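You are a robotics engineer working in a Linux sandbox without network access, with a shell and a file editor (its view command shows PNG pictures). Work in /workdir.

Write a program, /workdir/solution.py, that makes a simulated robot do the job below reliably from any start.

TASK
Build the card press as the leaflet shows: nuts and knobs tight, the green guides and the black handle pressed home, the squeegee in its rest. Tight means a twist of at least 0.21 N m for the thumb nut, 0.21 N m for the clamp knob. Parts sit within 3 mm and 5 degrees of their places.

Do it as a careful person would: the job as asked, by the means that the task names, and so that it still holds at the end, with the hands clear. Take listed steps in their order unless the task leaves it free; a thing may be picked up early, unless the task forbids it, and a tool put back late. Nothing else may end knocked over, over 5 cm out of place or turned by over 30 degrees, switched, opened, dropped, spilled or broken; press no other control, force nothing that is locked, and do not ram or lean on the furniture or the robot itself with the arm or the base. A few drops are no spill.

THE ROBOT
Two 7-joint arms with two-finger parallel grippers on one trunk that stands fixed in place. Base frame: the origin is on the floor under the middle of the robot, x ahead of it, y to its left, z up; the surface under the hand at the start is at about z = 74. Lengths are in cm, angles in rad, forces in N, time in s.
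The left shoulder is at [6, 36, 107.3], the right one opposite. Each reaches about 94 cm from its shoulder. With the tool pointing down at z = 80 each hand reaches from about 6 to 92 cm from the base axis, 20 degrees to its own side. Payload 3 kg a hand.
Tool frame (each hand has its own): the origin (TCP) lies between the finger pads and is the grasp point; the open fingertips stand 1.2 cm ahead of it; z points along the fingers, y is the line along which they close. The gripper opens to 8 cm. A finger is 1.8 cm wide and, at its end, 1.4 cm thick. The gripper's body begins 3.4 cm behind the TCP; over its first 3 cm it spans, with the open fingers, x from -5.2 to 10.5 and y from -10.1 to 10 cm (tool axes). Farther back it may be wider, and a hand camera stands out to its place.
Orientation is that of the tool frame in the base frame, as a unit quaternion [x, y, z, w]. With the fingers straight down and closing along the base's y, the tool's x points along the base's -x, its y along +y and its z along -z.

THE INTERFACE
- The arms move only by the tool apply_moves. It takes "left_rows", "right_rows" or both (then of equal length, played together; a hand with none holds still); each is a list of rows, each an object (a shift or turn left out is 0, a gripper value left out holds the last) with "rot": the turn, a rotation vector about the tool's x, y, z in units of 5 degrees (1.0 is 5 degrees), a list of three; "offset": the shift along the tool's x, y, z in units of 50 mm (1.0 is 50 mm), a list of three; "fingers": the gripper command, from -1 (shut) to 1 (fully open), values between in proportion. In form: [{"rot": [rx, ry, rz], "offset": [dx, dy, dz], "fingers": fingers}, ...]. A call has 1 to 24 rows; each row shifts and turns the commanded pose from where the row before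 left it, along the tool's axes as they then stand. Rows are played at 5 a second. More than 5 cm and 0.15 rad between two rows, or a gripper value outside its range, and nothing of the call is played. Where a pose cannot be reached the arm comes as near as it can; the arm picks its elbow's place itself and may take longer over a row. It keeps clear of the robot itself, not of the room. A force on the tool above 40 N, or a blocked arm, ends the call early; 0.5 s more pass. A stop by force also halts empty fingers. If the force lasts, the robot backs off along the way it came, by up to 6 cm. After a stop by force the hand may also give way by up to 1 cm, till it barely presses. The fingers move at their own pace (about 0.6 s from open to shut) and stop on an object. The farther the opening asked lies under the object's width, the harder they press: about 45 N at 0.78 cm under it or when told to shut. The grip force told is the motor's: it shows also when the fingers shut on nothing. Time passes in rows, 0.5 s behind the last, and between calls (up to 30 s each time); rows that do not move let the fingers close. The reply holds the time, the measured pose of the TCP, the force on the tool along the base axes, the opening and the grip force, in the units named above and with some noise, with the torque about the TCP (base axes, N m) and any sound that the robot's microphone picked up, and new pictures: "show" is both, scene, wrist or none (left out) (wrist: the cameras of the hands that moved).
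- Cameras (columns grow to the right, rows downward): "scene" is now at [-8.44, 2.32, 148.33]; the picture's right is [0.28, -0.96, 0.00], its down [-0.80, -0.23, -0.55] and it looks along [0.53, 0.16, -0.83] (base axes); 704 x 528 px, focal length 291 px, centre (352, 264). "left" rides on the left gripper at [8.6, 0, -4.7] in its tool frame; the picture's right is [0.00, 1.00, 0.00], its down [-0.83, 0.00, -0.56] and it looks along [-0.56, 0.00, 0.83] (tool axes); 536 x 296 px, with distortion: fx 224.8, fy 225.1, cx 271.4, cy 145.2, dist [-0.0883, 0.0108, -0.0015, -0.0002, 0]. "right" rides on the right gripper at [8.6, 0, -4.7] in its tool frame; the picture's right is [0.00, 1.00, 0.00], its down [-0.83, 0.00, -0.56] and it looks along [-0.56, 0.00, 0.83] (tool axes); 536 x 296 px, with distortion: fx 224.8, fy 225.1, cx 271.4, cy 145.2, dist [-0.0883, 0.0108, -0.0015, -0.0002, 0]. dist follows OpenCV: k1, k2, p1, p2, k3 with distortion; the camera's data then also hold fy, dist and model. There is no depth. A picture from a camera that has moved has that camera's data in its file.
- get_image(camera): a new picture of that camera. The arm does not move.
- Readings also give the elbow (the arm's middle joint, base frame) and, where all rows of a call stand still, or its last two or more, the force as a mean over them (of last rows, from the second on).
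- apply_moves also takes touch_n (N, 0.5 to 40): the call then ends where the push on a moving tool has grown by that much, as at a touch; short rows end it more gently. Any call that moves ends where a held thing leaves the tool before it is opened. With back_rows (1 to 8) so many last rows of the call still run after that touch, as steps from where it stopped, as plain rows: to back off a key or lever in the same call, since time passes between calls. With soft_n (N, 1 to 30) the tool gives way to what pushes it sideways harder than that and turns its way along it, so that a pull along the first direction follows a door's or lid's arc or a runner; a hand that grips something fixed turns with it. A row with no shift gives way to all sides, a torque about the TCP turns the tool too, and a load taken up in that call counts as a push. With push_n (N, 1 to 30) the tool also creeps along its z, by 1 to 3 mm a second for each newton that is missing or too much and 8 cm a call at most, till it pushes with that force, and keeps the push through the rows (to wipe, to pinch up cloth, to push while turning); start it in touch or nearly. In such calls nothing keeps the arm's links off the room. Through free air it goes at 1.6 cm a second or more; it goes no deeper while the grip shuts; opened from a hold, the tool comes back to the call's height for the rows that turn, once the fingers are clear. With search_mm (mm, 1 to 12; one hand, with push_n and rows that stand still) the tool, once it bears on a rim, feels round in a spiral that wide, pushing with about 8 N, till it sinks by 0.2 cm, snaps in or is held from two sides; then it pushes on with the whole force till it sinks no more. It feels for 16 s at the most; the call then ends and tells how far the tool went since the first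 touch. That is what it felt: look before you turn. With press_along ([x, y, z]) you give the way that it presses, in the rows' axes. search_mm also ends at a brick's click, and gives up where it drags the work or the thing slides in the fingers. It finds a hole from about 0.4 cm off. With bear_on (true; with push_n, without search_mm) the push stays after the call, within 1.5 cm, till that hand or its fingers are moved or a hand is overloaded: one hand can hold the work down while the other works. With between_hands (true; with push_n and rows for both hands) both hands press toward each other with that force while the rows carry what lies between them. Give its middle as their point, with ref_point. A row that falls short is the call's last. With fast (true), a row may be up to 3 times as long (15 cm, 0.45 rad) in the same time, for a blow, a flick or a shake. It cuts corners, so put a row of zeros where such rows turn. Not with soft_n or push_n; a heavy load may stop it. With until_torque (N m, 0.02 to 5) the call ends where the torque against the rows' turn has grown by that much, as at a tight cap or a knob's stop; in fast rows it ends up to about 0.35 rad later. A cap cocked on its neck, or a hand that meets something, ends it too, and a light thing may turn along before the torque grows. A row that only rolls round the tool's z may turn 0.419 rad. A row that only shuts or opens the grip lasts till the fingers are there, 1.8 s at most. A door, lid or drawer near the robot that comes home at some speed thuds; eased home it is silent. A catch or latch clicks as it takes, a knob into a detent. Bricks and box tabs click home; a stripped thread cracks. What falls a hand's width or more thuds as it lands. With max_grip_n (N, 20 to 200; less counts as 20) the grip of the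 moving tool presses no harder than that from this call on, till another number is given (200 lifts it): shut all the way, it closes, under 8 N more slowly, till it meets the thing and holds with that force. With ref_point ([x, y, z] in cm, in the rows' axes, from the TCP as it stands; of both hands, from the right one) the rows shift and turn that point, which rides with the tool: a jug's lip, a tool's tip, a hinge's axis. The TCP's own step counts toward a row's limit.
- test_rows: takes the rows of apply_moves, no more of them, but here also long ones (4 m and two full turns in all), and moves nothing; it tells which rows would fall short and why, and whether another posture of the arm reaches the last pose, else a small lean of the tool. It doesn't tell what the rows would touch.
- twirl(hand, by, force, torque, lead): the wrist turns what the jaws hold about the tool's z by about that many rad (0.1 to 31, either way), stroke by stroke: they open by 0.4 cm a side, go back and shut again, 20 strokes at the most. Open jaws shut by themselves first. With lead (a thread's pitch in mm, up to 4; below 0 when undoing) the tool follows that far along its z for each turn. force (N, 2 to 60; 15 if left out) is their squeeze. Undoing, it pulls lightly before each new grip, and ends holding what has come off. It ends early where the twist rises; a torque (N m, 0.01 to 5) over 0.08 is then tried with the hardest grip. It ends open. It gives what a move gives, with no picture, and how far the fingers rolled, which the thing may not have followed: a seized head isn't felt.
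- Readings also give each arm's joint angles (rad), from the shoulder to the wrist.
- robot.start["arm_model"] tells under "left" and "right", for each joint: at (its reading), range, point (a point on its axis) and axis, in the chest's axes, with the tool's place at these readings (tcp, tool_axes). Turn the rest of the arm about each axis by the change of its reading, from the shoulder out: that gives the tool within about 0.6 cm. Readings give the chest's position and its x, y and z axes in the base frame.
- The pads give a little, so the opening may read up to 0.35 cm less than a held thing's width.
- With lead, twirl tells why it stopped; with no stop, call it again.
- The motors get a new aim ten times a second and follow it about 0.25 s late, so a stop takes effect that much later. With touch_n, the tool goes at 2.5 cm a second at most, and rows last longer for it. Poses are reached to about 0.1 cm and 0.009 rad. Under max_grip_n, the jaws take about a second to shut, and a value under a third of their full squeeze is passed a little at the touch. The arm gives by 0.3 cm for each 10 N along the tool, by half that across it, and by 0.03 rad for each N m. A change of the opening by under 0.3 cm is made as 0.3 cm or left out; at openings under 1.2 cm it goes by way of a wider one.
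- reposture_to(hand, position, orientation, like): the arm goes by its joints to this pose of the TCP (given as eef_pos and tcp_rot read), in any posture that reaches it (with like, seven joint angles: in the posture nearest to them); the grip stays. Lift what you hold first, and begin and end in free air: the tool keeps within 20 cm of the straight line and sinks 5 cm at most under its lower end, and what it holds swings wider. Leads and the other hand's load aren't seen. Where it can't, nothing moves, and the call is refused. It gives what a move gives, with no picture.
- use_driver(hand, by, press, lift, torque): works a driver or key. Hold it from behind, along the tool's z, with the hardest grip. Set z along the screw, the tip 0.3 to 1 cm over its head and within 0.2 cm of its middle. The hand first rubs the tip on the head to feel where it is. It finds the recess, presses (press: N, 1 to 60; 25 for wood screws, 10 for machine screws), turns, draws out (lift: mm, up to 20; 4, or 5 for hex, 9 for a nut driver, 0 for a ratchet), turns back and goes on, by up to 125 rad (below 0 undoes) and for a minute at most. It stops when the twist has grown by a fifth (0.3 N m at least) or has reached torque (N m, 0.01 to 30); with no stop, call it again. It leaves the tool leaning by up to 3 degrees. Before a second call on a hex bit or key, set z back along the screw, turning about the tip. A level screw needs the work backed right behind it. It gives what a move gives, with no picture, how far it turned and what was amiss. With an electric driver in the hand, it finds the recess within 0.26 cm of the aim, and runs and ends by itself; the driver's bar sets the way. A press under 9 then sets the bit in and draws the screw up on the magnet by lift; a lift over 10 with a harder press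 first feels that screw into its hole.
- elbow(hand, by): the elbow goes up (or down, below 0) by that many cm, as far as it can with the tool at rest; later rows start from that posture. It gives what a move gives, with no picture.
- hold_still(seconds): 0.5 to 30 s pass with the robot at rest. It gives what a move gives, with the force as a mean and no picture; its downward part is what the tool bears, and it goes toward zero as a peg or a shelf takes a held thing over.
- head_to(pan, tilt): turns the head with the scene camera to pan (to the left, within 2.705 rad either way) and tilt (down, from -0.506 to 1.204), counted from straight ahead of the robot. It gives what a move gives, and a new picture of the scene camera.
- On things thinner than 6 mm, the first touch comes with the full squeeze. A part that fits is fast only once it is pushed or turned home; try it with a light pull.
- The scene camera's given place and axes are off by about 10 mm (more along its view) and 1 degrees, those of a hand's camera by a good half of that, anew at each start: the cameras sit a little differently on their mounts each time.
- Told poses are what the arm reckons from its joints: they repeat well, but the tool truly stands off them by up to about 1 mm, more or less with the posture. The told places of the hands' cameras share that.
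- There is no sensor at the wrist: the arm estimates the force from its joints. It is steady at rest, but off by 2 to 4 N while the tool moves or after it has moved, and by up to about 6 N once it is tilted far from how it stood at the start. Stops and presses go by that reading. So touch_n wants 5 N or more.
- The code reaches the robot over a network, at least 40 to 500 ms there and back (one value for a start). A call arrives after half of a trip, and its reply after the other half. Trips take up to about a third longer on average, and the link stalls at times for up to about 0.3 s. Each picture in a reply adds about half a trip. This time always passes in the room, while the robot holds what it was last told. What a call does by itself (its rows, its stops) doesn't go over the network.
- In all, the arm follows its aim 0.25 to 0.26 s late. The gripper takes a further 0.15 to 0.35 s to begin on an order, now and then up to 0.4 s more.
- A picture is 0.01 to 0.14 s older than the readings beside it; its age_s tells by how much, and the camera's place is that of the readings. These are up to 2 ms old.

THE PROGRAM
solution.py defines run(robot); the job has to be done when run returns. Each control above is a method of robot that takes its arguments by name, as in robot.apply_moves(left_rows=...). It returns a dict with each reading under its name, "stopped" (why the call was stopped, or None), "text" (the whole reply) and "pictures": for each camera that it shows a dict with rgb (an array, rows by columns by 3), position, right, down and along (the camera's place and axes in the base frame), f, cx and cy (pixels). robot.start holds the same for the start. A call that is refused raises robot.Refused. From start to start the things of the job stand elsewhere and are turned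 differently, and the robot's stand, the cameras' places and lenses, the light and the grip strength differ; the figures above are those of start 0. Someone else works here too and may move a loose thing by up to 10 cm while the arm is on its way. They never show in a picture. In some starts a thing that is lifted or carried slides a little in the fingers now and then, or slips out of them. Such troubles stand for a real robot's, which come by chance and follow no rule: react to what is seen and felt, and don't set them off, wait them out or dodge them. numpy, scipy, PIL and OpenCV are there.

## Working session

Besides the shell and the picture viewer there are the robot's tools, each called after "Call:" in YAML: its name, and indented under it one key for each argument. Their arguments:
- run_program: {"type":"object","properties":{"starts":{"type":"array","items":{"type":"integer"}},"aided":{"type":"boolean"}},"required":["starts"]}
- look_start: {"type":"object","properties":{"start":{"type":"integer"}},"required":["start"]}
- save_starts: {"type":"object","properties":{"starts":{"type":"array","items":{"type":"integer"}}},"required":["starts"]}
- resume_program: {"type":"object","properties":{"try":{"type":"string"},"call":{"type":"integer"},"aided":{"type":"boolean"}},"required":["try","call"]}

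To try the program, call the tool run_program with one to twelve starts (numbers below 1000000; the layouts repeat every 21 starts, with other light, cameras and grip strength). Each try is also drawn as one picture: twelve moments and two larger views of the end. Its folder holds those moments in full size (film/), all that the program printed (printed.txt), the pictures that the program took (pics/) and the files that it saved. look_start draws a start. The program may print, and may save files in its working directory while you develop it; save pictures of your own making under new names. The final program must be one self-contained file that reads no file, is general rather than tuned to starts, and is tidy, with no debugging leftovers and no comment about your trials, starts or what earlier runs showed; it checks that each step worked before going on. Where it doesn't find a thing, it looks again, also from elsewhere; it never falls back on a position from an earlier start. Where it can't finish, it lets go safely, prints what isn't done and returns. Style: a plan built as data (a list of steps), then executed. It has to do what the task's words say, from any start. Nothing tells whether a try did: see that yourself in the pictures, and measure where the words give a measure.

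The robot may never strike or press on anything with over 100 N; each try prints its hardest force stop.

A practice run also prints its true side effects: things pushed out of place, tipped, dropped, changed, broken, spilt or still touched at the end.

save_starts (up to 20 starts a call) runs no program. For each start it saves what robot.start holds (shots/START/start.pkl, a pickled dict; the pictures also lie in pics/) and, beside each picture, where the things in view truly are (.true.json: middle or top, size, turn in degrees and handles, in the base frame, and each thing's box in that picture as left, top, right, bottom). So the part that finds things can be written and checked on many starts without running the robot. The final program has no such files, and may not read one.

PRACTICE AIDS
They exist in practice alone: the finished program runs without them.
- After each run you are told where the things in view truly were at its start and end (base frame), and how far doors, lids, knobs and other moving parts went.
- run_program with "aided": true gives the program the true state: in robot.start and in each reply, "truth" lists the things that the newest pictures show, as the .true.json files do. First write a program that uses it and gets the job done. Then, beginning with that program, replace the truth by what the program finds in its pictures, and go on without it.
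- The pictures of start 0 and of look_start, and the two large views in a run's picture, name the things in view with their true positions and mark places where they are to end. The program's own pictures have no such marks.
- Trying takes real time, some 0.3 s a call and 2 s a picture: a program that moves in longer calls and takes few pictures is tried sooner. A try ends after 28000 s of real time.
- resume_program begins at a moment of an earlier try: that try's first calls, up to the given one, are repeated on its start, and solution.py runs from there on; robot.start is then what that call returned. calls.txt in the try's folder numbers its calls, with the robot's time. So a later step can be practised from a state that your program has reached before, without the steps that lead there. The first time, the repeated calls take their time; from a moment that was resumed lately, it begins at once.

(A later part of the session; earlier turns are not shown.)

```bash
cd /workdir/runs; grep -h -B3 "cannot get at the beam" 015_start{0,7,17}/log.txt | grep measure | cut -c1-170; grep -h -E "found (squeegee|screen)" 015_start{0,7,17}/log.txt | cut -c1-120;  grep -h -B2 "no room" 015_*/log.txt | cut -c1-170; grep -h -A12 "held thing left" 015_start13/log.txt | head -5 | cut -c1-250; grep -h -B3 "not lie as" 015_start{7,13}/log.txt | grep -E "measure|follow" | cut -c1-200; grep -n "stopped" 015_start0/log.txt | grep -v -E "as was asked|it sank|twist" | cut -c1-330
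```

```text
[115 220 282] measure beam 0.7 [0.75 0.54] [42.54 52.04 75.89] tilt 0.6/-176 yaw -0.1 moved [-0.02  0.03  0.  ] mid [41.43 52.04 77.08]
[137 288 338] measure beam 0.67 [0.71 0.62] [42.57 52.01 75.83] tilt 0.5/172 yaw -0.2 moved [-0.    0.03 -0.06] mid [41.46 52.02 77.02]
[131 273 331] measure beam 0.51 [0.54 0.49] [47.17 48.68 75.84] tilt 0.7/180 yaw -2.0 moved [-0.04  0.01  0.05] mid [46.05 48.72 77.03]
[135 280 338] measure beam 0.51 [0.46 0.56] [47.18 48.68 75.84] tilt 0.6/170 yaw -2.0 moved [0.01 0.   0.  ] mid [46.07 48.72 77.03]
[139 287 344] measure beam 0.53 [0.55 0.51] [47.19 48.68 75.84] tilt 0.8/174 yaw -2.0 moved [ 0.02 -0.   -0.  ] mid [46.08 48.72 77.02]
[65 104 106] found screen 0.76 [59.76 60.82 75.65] tilt 0.1/68 yaw -151.0
[65 104 141] found squeegee 0.74 [35.05 51.98 78.54] tilt 2.8/-167 yaw 0.3
[65 109 97] found screen 0.79 [58.34 56.39 75.71] tilt 0.1/20 yaw -106.8
[65 109 119] found squeegee 0.74 [35.06 51.94 78.55] tilt 2.9/-166 yaw 0.2
[65 112 105] found screen 0.75 [62.01 50.36 75.6 ] tilt 0.1/43 yaw -79.7
[65 112 134] found squeegee 0.73 [40.03 46.99 78.57] tilt 2.3/-164 yaw 0.1
[383 1041 1515]     l 1  v130 [46.51 -1.28 79.61] e [-0.03  0.01  0.  ] [-0.   0.  -0.2] F [0. 1. 0.] T [-0.12  0.43 -0.05] w 2.48 30
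[383 1041 1515] grip guide [0.58 0.59 0.6 ] [-0.16  0.03  0.48] change [-0.11  0.   -0.  ] [-0.2 -0.1  0.5]
[383 1041 1515] SETBACK there is no room to set the guide down
--
[383 1174 1510]     l 1  v131 [50.48 -9.73 79.54] e [-0.09  0.03 -0.02] [-0.1  0.  -0.2] F [ 1. -3. -1.] T [0.17 0.19 0.1 ] w 2.47 42
[383 1174 1510] grip guide [0.39 0.46 0.44] [0.02 0.01 0.53] change [ 0.02  0.   -0.  ] [-0.1  0.2  0.3]
[383 1174 1510] SETBACK there is no room to set the guide down
--
[244 900 1496]     r 1  v86 [42.85 -2.1  79.63] e [ 0.03 -0.06 -0.11] [-0.1 -0.1  0.1] F [-2.  0. -2.] T [-0.19 -0.22 -0.07] w 2.48 44
[244 900 1496] grip guide [0.59 0.6  0.6 ] [-0.02 -0.01  0.44] change [-0.08 -0.03 -0.  ] [ 0.   0.3 -0.2]
[244 900 1496] SETBACK there is no room to set the guide down
[168 370 403]     l 11   [57.11  0.55 81.37] e [ -1.78 -16.98  -2.64] [ -0.2  -0.7 -43.3] F [ 1. -2. -0.] T [0.38 0.25 0.08] w 0.0 33 stopped in row 5 (left hand): the held thing left the tool; the commanded pose is now the measured one
[168 370 403] SETBACK the left hand did not get there: stopped in row 5 (left hand): the held thing left the tool; the commanded pose is now the measured one
[169 371 404]     l 1  v67 [57.12  0.54 81.39] e [ 0.01 -0.01  0.02] [-0. -0. -0.] F [ 2. -1. -0.] T [ 0.14  0.35 -0.04] w 0.0 33
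[170 373 405]     l 4   [57.06  0.58 85.31] e [-0.05  0.04 -0.07] [0. 0. 0.] F [ 0. -1. -0.] T [ 0.14  0.14 -0.07] w 0.0 33
[171 375 407]     l 8 {'width': 8}  [51.2  -6.89 92.4 ] e [-0.02 -0.07  0.06] [ 0.1 -0.1  0.1] F [ 2. -0. -0.] T [ 0.24  0.28 -0.19] w 7.96 0
[95 194 234] measure block 0.53 [0.78 0.73 0.  ] [69.09 -3.48 75.  ] tilt 0.4/-152 yaw 149.5 moved [-0.  0.  0.] mid [69.09 -3.48 75.  ]
[95 194 234] follow [ 0.    0.    0.   -0.   -0.03  0.  ]
[73 160 195] measure block 0.51 [0.71 0.7  0.  ] [51.9   5.62 75.92] tilt 0.5/101 yaw -154.5 moved [-0. -0. -0.] mid [51.9   5.62 75.92]
[73 160 195] follow [ 0.   -0.   -0.   -0.01  0.01  0.01]
310:[199 385 523] keys ['stopped', 'text', 'clock', 'head pan, tilt', 'fingers rolled', 'strokes', 'truth', 'pictures']
313:[201 428 654] keys ['stopped', 'text', 'clock', 'head pan, tilt', 'fingers rolled', 'strokes', 'truth', 'pictures']
316:[203 494 771] keys ['stopped', 'text', 'clock', 'head pan, tilt', 'fingers rolled', 'strokes', 'truth', 'pictures']
354:[226 599 892] keys ['stopped', 'text', 'clock', 'head pan, tilt', 'fingers rolled', 'strokes', 'truth', 'pictures']
357:[228 642 1008] keys ['stopped', 'text', 'clock', 'head pan, tilt', 'fingers rolled', 'strokes', 'truth', 'pictures']
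360:[230 708 1130] keys ['stopped', 'text', 'clock', 'head pan, tilt', 'fingers rolled', 'strokes', 'truth', 'pictures']
363:[232 778 1181] keys ['stopped', 'text', 'clock', 'head pan, tilt', 'fingers rolled', 'strokes', 'truth', 'pictures']
835:[527 1376 1928] keys ['stopped', 'text', 'clock', 'head pan, tilt', 'fingers rolled', 'strokes', 'truth', 'pictures']
838:[529 1429 2055] keys ['stopped', 'text', 'clock', 'head pan, tilt', 'fingers rolled', 'strokes', 'truth', 'pictures']
841:[531 1496 2146] keys ['stopped', 'text', 'clock', 'head pan, tilt', 'fingers rolled', 'strokes', 'truth', 'pictures']
883:[557 1588 2277] keys ['stopped', 'text', 'clock', 'head pan, tilt', 'fingers rolled', 'strokes', 'truth', 'pictures']
886:[559 1631 2403] keys ['stopped', 'text', 'clock', 'head pan, tilt', 'fingers rolled', 'strokes', 'truth', 'pictures']
889:[561 1695 2501] keys ['stopped', 'text', 'clock', 'head pan, tilt', 'fingers rolled', 'strokes', 'truth', 'pictures']
975:[615 1857 2653]     l 5 {'push_n': 10, 'search_mm': 3} v196 [34.75 22.7  81.67] e [-0.41  0.04 -1.27] [-1.2  1.   0.1] F [-1.  2.  0.] T [-0.09  0.01  0.06] w 1.59 45 the left tool went since the first touch: [-0.47, 0.03, -1.26] stops so far: 1, the hardest at 47 N stopped in row 5 (left hand): the force on the tool passed 
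```

```bash
cd /workdir/src && wc -l *.py && cat build.sh && cat a_geom.py b_model.py b_model2.py
```

```text
   211 a_geom.py
    91 b_model.py
   120 b_model2.py
   158 c_view.py
    35 cal0.py
    34 cal1.py
   295 d_find.py
    60 dev_pre.py
   254 e_arm.py
    50 explib.py
    38 f1.py
   218 f_world.py
   143 g_plan.py
   182 h_skill.py
    14 k_run.py
    31 m1.py
    21 m2.py
    49 meas.py
    26 meas2.py
    24 meas3.py
    45 off.py
    33 p1.py
     9 p2.py
    46 r1.py
     8 r2.py
     5 res.py
    18 st.py
    53 t.py
     8 vf.py
     7 vt.py
     3 vv.py
    10 x_data.py
    10 x_e1.py
     1 x_opt.py
    20 x_run.py
  2330 total
#!/bin/bash
# usage: build.sh [extra files]: a development build with logging
cd /workdir/src; cat a_geom.py dev_pre.py [b-k]_*.py "$@" > ../solution.py; python3 -m py_compile ../solution.py
"""Build the card press as its leaflet shows.

Lengths are in cm, angles in degrees unless said otherwise, and a pose is a 4 x 4 matrix.
Every part is a model of convex solids whose edges are fitted to the hand cameras' pictures.
"""
import itertools
from dataclasses import dataclass, field
from functools import cached_property

import cv2
import numpy as np
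from scipy import ndimage
from scipy.spatial.transform import Rotation

X, Y, Z = np.eye(3)
HANDS = ("left", "right")


class Setback(Exception):
    """A step did not work this time."""


# ---------------------------------------------------------------- geometry

def unit(v):
    v = np.asarray(v, float)
    return v / (np.linalg.norm(v, axis=-1, keepdims=True) + 1e-12)


def length(v):
    return np.linalg.norm(v, axis=-1)


def turn(vector):
    """The rotation matrix of a rotation vector."""
    return Rotation.from_rotvec(vector, degrees=True).as_matrix()


def turn_vector(rot):
    return Rotation.from_matrix(rot[..., :3, :3]).as_rotvec(degrees=True)


def angle(a, b):
    return np.degrees(np.arccos(np.clip((unit(a) * unit(b)).sum(-1), -1, 1)))


def swing(a, b):
    """The least rotation that takes direction a to direction b."""
    axis = np.cross(unit(a), unit(b))
    if length(axis) < 1e-9:
        axis = np.cross(a, [0.3, 0.5, 0.8])
    return turn(unit(axis) * angle(a, b))


def heading(v):
    return np.degrees(np.arctan2(v[..., 1], v[..., 0]))


def wrap(degrees):
    return (degrees + 180) % 360 - 180


def pose(at=(0, 0, 0), rot=np.eye(3)):
    matrix = np.eye(4)
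    matrix[:3, :3], matrix[:3, 3] = rot[:3, :3], at
    return matrix


def inverse(matrix):
    return np.linalg.inv(matrix)


def carry(matrix, points):
    return np.asarray(points, float) @ matrix[:3, :3].T + matrix[:3, 3]


def shifted(poses, by):
    moved = np.array(poses)
    moved[..., :3, 3] += by
    return moved


def nudged(matrix, step):
    """The pose shifted and turned along its own axes; step holds cm, then degrees."""
    return matrix @ pose(step[:3], turn(step[3:]))


def difference(a, b):
    """The step that nudges pose a to pose b."""
    between = inverse(a) @ b
    return np.r_[between[:3, 3], turn_vector(between)]


class Solid:
    """A convex body through a stack of rings, each with the same number of corners."""

    def __init__(self, rings):
        self.rings = rings = np.array(rings, float)
        self.corners = rings.reshape(-1, 3)
        self.centre = self.corners.mean(0)
        self.radius = length(self.corners - self.centre).max()
        onward = np.roll(rings, -1, 1)
        sides = unit(np.cross(onward[1:] - rings[:-1], rings[1:] - onward[:-1]))
        self.sides = sides * np.sign((sides * (rings[1:] - self.centre)).sum(-1))[..., None]
        ends = rings[[0, -1]]
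        caps = unit(np.cross(ends[:, 1] - ends[:, 0], ends[:, 2] - ends[:, 0]))
        self.caps = caps * np.sign((caps * (ends[:, 0] - self.centre)).sum(-1))[:, None]
        self.normals = np.vstack([self.sides.reshape(-1, 3), self.caps])
        self.offsets = (self.normals * np.vstack([rings[1:].reshape(-1, 3), ends[:, 0]])).sum(1)

    def moved(self, matrix):
        return Solid(carry(matrix, self.rings))

    def gap(self, points):
        """How far the points lie outside at least; below zero inside."""
        return (points @ self.normals.T - self.offsets).max(-1)

    def hides(self, points, eye, grow=-0.02):
        """Which of the points the body hides from the eye."""
        start = points @ self.normals.T - self.offsets - grow
        rate = (eye - points) @ self.normals.T
        rate = np.where(abs(rate) < 1e-9, 1e-9, rate)
        share = -start / rate
        enter = np.where(rate < 0, share, 0).max(1, initial=0)
        leave = np.where(rate > 0, share, 1).min(1, initial=1)
        return enter < leave

    def edges(self):
        """For every edge: its two ends and the normals of its two faces."""
        rings, count = self.rings, self.rings.shape[1]
        faces = np.concatenate([np.tile(self.caps[0], (1, count, 1)), self.sides,
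                                np.tile(self.caps[1], (1, count, 1))])
        around = np.stack([rings, np.roll(rings, -1, 1), faces[:-1], faces[1:]], 2)
        along = np.stack([rings[:-1], rings[1:], self.sides, np.roll(self.sides, 1, 1)], 2)
        return np.vstack([around.reshape(-1, 4, 3), along.reshape(-1, 4, 3)])

    def skin(self, spacing):
        """Points spread over the surface."""
        def between(a, b):
            return np.linspace(a, b, 2 + int(length(a - b).max() / spacing))
        rings = np.concatenate(between(self.rings, np.roll(self.rings, -1, 1))[:-1], 1)
        stack = [rings[0] * 0 + rings[0].mean(0), *rings, rings[-1] * 0 + rings[-1].mean(0)]
        points = np.vstack([self.corners] + [between(a, b).reshape(-1, 3)
                                             for a, b in zip(stack, stack[1:])])
        return points[np.unique(np.round(points / spacing * 1.3), axis=0, return_index=True)[1]]


def oblong(xs, ys, z):
    return [[xs[0], ys[0], z], [xs[1], ys[0], z], [xs[1], ys[1], z], [xs[0], ys[1], z]]


def box(xs, ys, zs):
    return Solid([oblong(xs, ys, z) for z in zs])


def circle(radius, z, sides=24):
    around = np.arange(sides) * 2 * np.pi / sides
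    return np.stack([radius * np.cos(around), radius * np.sin(around), np.full(sides, z)], 1)


def lathed(profile, at=(0, 0, 0), axis=Z, sides=24):
    """A round body from (height, radius) pairs."""
    return Solid(carry(pose(at, swing(Z, axis)), [circle(r, z, sides) for z, r in profile]))


def outline(points, normal=Z):
    """A closed line on a face, in the form of edges."""
    points = np.asarray(points, float)
    normals = np.tile(normal, (len(points), 1))
    return np.stack([points, np.roll(points, -1, 0), normals, normals], 1)


def rim(at, radius, normal=Z):
    return outline(circle(radius, 0, 16) + at, normal)


class Shape:
    """Solids and the lines on their faces, with points along all edges.
    stress(x, y, z) gives more weight to small details that tell which way round the shape lies."""

    def __init__(self, solids, marks=(), spacing=0.27, stress=lambda x, y, z: 0):
        self.solids = solids
        self.corners = np.vstack([solid.corners for solid in solids])
        self.radius = length(self.corners).max()
        groups = [solid.edges() for solid in solids] + list(marks)
        edges = np.vstack(groups)
        owner = np.repeat(np.arange(len(groups)), [len(group) for group in groups])
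        span = edges[:, 1] - edges[:, 0]
        counts = 1 + (length(span) / spacing).astype(int)
        index = np.repeat(np.arange(len(edges)), counts)
        share = np.concatenate([(np.arange(n) + 0.5) / n for n in counts])
        points = edges[index, 0] + span[index] * share[:, None]
        free = np.ones(len(points), bool)
        for number, solid in enumerate(solids):
            free &= (solid.gap(points) > 0.01) | (owner[index] == number)
        free |= owner[index] >= len(solids)
        index = index[free]
        self.points, self.tangents = points[free], unit(span[index])
        self.faces = edges[index, 2:]
        self.weights = length(span[index]) / counts[index] / spacing * (1 + stress(*self.points.T))
        self.marked = owner[index] >= len(solids)
        self.sharp = self.marked | (angle(self.faces[:, 0], self.faces[:, 1]) > 60)

    def seen_from(self, eye):
        """The edge points that show from the eye, and which of them lie on a contour."""
        facing = (self.faces * unit(eye - self.points)[:, None]).sum(-1)
        contour = (facing[:, 0] > 0) != (facing[:, 1] > 0)
        index = np.flatnonzero(contour | self.sharp & (facing.min(1) > 0.12))
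        for solid in self.solids:
            index = index[~solid.hides(self.points[index], eye)]
        return index, contour[index]


# ---------------------------------------------------------------- the kit
# The base's frame lies in the middle of its top, with x toward the hinge.

TABLE_HEIGHT = 74.0
MAT_TOP, TABLE_TOP = -2.02, -2.9
SIDES = (-1, 1)
GUIDE_HOLES = np.array([[-5.5, 9.8, 0], [-9.7, 5.5, 0], [-9.7, -5.5, 0], [-5.5, -9.8, 0]])


def pin(at, radius, top):
    return lathed([(0, radius), (top - at[2] - 0.14, radius), (top - at[2], radius - 0.1)], at)


BASE = Shape([box((-14.5, 14.5), (-13.5, 13.5), (-1.8, 0)),
              box((-13.4, -11.6), (-5.6, 5.6), (0, 1.3))]
             + [pin([x, 10.5 * side, 0], 0.39, top)
                for x, top in ((8.4, 3.15), (12.6, 4.4)) for side in SIDES],
             [rim(hole, 0.44) for hole in GUIDE_HOLES]
             + [outline(oblong((-12.93, -12.07), (-5.13, 5.13), 1.3))], spacing=0.6)
TABLE = box((-19.5, 70), (-85, 85), (TABLE_TOP - 3, TABLE_TOP))
MAT = box((-16.5, 16.5), (-43, 43), (TABLE_TOP, MAT_TOP))
RACK = box((-13.9, -11.1), (-39.8, -18.2), (MAT_TOP, MAT_TOP + 1.45))
HOLDER = [box((x, x + 0.47), (23.4, 34.6), (MAT_TOP, MAT_TOP + 1.3)) for x in (-14.4, -13.07)]
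LEAFLET = Solid([[[0, y, 0], [15.2, y, 26.2], [15.2, y, 0]] for y in (-21.2, 21.2)])

BLOCK = Shape([box((-3.2, 3.2), (-1.2, 1.2), (-0.97, -0.1)),
               box((-3.2, -0.55), (-1.2, 1.2), (-0.1, 0.97)),
               box((0.55, 3.2), (-1.2, 1.2), (-0.1, 0.97))],
              [rim([2.1 * end, 0, 0.97 * face], 0.45, Z * face) for end in SIDES for face in SIDES],
              stress=lambda x, y, z: 2 * (abs(x) < 0.6))
COVER = Shape([box((-3.2, 3.2), (-1.2, 1.2), (-0.44, 0.44))],
              [rim([2.1 * end, 0, 0.44 * face], 0.45, Z * face) for end in SIDES for face in SIDES])
BAR = Shape([box((-8, 8), (-2, 2), (-0.44, 0.44))],
            [rim([5.5 * end, 0, 0.44 * face], 0.36, Z * face) for end in SIDES for face in SIDES])
NUT = Shape([lathed([(-0.5, 1.38), (0.5, 1.38)]), lathed([(-1, 0.8), (-0.5, 0.8)])],
            [rim(0.5 * Z, 0.41), rim(-Z, 0.41, -Z)])
KNOB = Shape([lathed([(-0.6, 1.4), (0.6, 1.4)], sides=7), lathed([(-1.2, 0.7), (-0.6, 0.7)])],
             [rim(0.6 * Z, 0.31), rim(-1.2 * Z, 0.31, -Z)])
GUIDE = Shape([lathed([(-0.2, 1.29), (0.2, 1.29)]), lathed([(0.2, 0.69), (1.4, 0.69), (2, 0.48)]),
               lathed([(-1.3, 0.29), (-1.15, 0.38), (-0.2, 0.38)])], spacing=0.2)
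HANDLE = Shape([lathed([(-0.6, 1.08), (-0.45, 1.2), (0.45, 1.2), (0.6, 1.08)]),
                lathed([(-2, 0.86), (-0.6, 0.86)])], spacing=0.2)
BEAM = Shape([box((-2, 2), (-9.1, 9.1), (-0.8, 1)), box((-4.2, -2), (-9.1, 9.1), (-1, -0.6))]
             + [lathed([(0, 0.45), (2.55, 0.45)], [1.3, 9.1 * side, 0.5], Y * side) for side in SIDES]
             + [pin([-1.3, 5.5 * side, 1], 0.3, 3.4) for side in SIDES], spacing=0.4)
SCREEN = Shape([box((-8, 8), (7, 9), (-0.8, 0.8)), box((-8, 8), (-9, -7), (-0.8, 0.8)),
                box((6, 8), (-7, 7), (-0.8, 0.8)), box((-8, -6), (-7, 7), (-0.8, 0.8)),
                box((-6.1, 6.1), (-7.1, 7.1), (-0.8, -0.75)), pin([-7, 0, 0.8], 0.39, 1.95)],
               spacing=0.45, stress=lambda x, y, z: 12 * (z > 0.85))
SQUEEGEE = Shape([Solid([oblong((-w, w), (-4.95, 4.95), z) for z, w in ((-2, 0.76), (1.95, 0.76))]),
                  box((-0.3, 0.3), (-4.95, 4.95), (-3.5, -2))], spacing=0.35)


# ---------------------------------------------------------------- the hand, in the tool's frame

PAD = 0.3 * Z
DOWN = np.diag([-1.0, 1.0, -1.0])
PALM = [Solid([oblong((-2, 2), (-10.2, 10.2), -3.4), oblong((-3.1, 3.1), (-10.4, 10.4), -11)]),
        box((-5.3, -2), (-2.1, 2.1), (-8.2, -4.2)),
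        Solid([[[7.2, y, -5.9], [9.1, y, -4.5], [11.3, y, -7], [9.5, y, -8.4]] for y in (-1.7, 1.7)]),
        Solid([[[2, y, -8.5], [8, y, -6.5], [8, y, -8], [2, y, -10.2]] for y in (-0.6, 0.6)]),
        box((-3.8, 3.8), (-10, 10), (-15.5, -11)),
        lathed([(-30, 4.7), (-11, 4.7)], sides=12)]


def finger_solids(width, grow=0.0):
    solids = []
    for side in SIDES:
        def ring(x, inner, outer, z):
            ys = (side * (width / 2 + inner - grow), side * (width / 2 + outer + grow))
            return oblong((-x - grow, x + grow), ys, z)
        solids += [Solid([ring(0.9, 0, 1.4, 1.2 + grow), ring(0.9, 0, 1.5, -0.6 - grow)]),
                   Solid([ring(0.9, 0.9, 1.5, -0.6), ring(1, 1.5, 2.6, -2.3)]),
                   Solid([ring(1.05, 0.8, 2.6, -2.2 + grow), ring(1.05, 0.8, 2.7, -3.4)])]
    return solids


PALM_POINTS = np.vstack([solid.skin(spacing) for solid, spacing in zip(PALM, (1.5, 1, 1, 2, 3, 3))])
FINGER_POINTS = np.vstack([solid.skin(0.55) for solid in finger_solids(0.002)])


def finger_points(width):
    """Points on both fingers, for one opening or for an array of them."""
    return FINGER_POINTS + np.multiply.outer(np.asarray(width) / 2, np.sign(FINGER_POINTS) * Y)


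def tool_turn(yaw, pitch=0.0):
    """The tool pointing down, leaned about its closing line and then turned about the vertical."""
    return turn(Z * yaw) @ turn(Y * pitch) @ DOWN


# ---------------------------------------------------------------- the parts

ANY_PITCH, SOME_PITCH = range(-180, 180, 10), range(-50, 51, 10)


@dataclass
class Hold:
    """A family of grasps: at these points of a part, closing along these lines, with the point so far
    ahead of the TCP, and with the tool pitched about the closing line."""
    points: list
    lines: list
    width: float
    depths: tuple
    pitches: range
    cost: float = 0


@dataclass(eq=False)
class Kind:
    """A sort of part. painted: the solids that have its colour; fold: how many turns about z look alike;
    lies: its directions that may point up when it lies loose; twins: turns after which it looks nearly
    the same; axial: it is put in with the first of its holds, along its axis; slack: how far off its
    lie it may be let go."""
    name: str
    shape: Shape
    colour: str
    painted: list
    fold: int
    lies: list
    holds: list
    twins: list = ()
    two_sided: bool = False
    axial: bool = False
    slack: float = 0

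    def __post_init__(self):
        shape = self.shape
        self.vivid = self.colour in ("blue", "red", "yellow", "green")
        self.painted = [shape.solids[k] for k in self.painted]
        self.painted_corners = np.vstack([solid.corners for solid in self.painted])
        self.paint = np.vstack([0.2 * solid.centre + 0.8 * solid.skin(shape.radius / 6) for solid in self.painted])
        self.skin = np.vstack([solid.skin(max(0.4, shape.radius / 12)) for solid in shape.solids])
        self.middle = (shape.corners.min(0) + shape.corners.max(0)) / 2
        self.twins = [pose(self.middle, turn(twin)) @ pose(-self.middle) for twin in self.twins]
        self.symmetries = np.array([pose(rot=turn(Z * spin * 360 / self.fold) @ turn(X * 180 * flip))
                                    for spin in range(self.fold) for flip in range(1 + self.two_sided)])
        self.rests = [self.resting(up) for up in self.lies]
        self.ups = np.vstack([self.symmetries[:, :3, :3] @ up for up in self.lies])
        spiral = np.arange(300) + 0.5
        leans = turn(np.outer(137.5 * spiral, Z)) @ turn(np.outer(np.degrees(np.arccos(1 - spiral / 150)), Y))
        self.turns = (leans[:, None] @ turn(np.outer(np.arange(0, 360 / self.fold - 7, 15), Z))).reshape(-1, 3, 3)
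        self.grasps, self.widths, self.costs, self.fitting = map(np.array, zip(*self.list_grasps()))

    def resting(self, up):
        """The part on a floor at height zero, with this direction of it up."""
        return pose(-Z * (self.shape.corners @ unit(up)).min(), swing(up, Z))

    def list_grasps(self):
        """For each grasp: the tool in the part's frame, its width and cost, and if it can put the part in."""
        for hold in self.holds:
            fingers = finger_points(hold.width + 0.1)
            for point, line, depth, pitch in itertools.product(hold.points, hold.lines, hold.depths, hold.pitches):
                rot = (swing(Y, line) if line[2] else turn(Z * (heading(line) - 90))) @ tool_turn(0, pitch)
                tool = pose(point - depth * rot[:, 2], rot)
                skin, tips = carry(inverse(tool), self.skin), carry(tool, fingers)
                if (self.shape.radius < 3 or all(solid.gap(skin).min() > 0.3 for solid in PALM[:3])) \
                        and all(solid.gap(tips).min() > 0.02 for solid in self.shape.solids):
                    yield (tool, hold.width, hold.cost + 3 * abs(depth - hold.depths[0]),
                           not self.axial or hold is self.holds[0])

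    def tools(self, at):
        """The tool poses of all grasps of the part at this pose, by grasp and by symmetry."""
        if self.fold > 12 and abs(at[2, 2]) < 0.999:
            at = at @ pose(rot=turn(Z * heading(at[2, :3])))
        return at @ self.symmetries @ self.grasps[:, None]


def leaning(degrees):
    return turn(Y * degrees) @ Z


MIDDLE = [(0, 0, 0)]
KINDS = {kind.name: kind for kind in (
    Kind("screen", SCREEN, "teal", [4], 1, [Z],
         [Hold([(x, y, 0) for x in (-1, 1) for y in (-8, 8)], [Y, -Y], 2, (0.65, 0.95), SOME_PITCH),
          Hold([(7, 0, 0), (-7, -2.5, 0), (-7, 2.5, 0)], [X, -X], 2, (0.65, 0.95), SOME_PITCH, 1)],
         twins=[180 * Z]),
    Kind("beam", BEAM, "black", [0, 1], 1, [Z],
         [Hold([(0, 0, 0.3)], [X, -X], 4, (0.55, 0.9, 1.25), SOME_PITCH)], twins=[180 * Z]),
    Kind("bar", BAR, "pale", [0], 2, [Z],
         [Hold(MIDDLE, [Y], 4, (0.9, 1.1), SOME_PITCH),
          Hold([(-3, 0, 0), (3, 0, 0)], [Y], 4, (0.9, 1.1), SOME_PITCH, 4)], two_sided=True),
    Kind("squeegee", SQUEEGEE, "wood", [0], 2, [Z, X],
         [Hold([(0, 0, 1)], [X], 1.52, (0.3,), SOME_PITCH),
          Hold([(0, -3, 1), (0, 3, 1)], [X], 1.52, (0.3,), SOME_PITCH, 2)]),
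    Kind("block", BLOCK, "blue", [0, 1, 2], 2, [Z, Y, -Z],
         [Hold(MIDDLE, [Y], 2.4, (0.5, 0.85), ANY_PITCH), Hold(MIDDLE, [X], 6.4, (0.5, 0.85), ANY_PITCH, 1),
          Hold([(-1.9, 0, 0), (1.9, 0, 0)], [Y, Z, -Z], 2.4, (0.85,), range(-180, 180, 15), 3)],
         twins=[180 * X, 90 * X, -90 * X], slack=14),
    Kind("nut", NUT, "yellow", [0, 1], 24, [Z, X, -Z],
         [Hold(MIDDLE, [Y], 2.76, (0.55, 0.8), [0]),
          Hold([(0, 0, 0), (0, 0, -0.45)], [Y], 2.76, (0.5, 0.85), ANY_PITCH, 1)],
         twins=[180 * X], axial=True, slack=14),
    Kind("knob", KNOB, "red", [0, 1], 7, [Z, X, -Z],
         [Hold([(0.07, 0, 0)], [X, -X], 2.66, (0.45, 0.8), [0]),
          Hold([(0.07, 0, 0), (0.07, 0, -0.4)], [X, -X], 2.66, (0.5, 0.85), ANY_PITCH, 1),
          Hold([(-0.2, 0, 0), (-0.2, 0, -0.4)], [Y, -Y], 2.73, (0.5, 0.85), ANY_PITCH, 1.5)],
         twins=[180 * X], axial=True, slack=14),
    Kind("guide", GUIDE, "green", [0, 1, 2], 24, [leaning(48), leaning(114)],
         [Hold([(0, 0, 1.2)], [Y], 1.38, (0.35,), [0]), Hold(MIDDLE, [Y], 2.58, (0.5, 0.75, 0.92), ANY_PITCH, 1),
          Hold([(0, 0, -1.25)], [Y], 0.76, (0.6,), range(-120, 121, 10), 5)],
         axial=True, slack=8),
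    Kind("cover", COVER, "pale", [0], 2, [Z, Y],
         [Hold(MIDDLE, [Y], 2.4, (0.9, 1.1), SOME_PITCH), Hold(MIDDLE, [X], 6.4, (0.9, 1.1, 1.4), ANY_PITCH, 1),
          Hold([(-2, 0, 0), (2, 0, 0)], [Y], 2.4, (0.9, 1.1), SOME_PITCH, 3)], two_sided=True, slack=40),
    Kind("handle", HANDLE, "black", [0, 1], 24, [Z, leaning(78), -Z],
         [Hold(MIDDLE, [Y], 2.4, (0.3,), [0]), Hold(MIDDLE, [Y], 2.4, (0.4, 0.8), ANY_PITCH, 1)],
         twins=[180 * X], axial=True, slack=10))}
```

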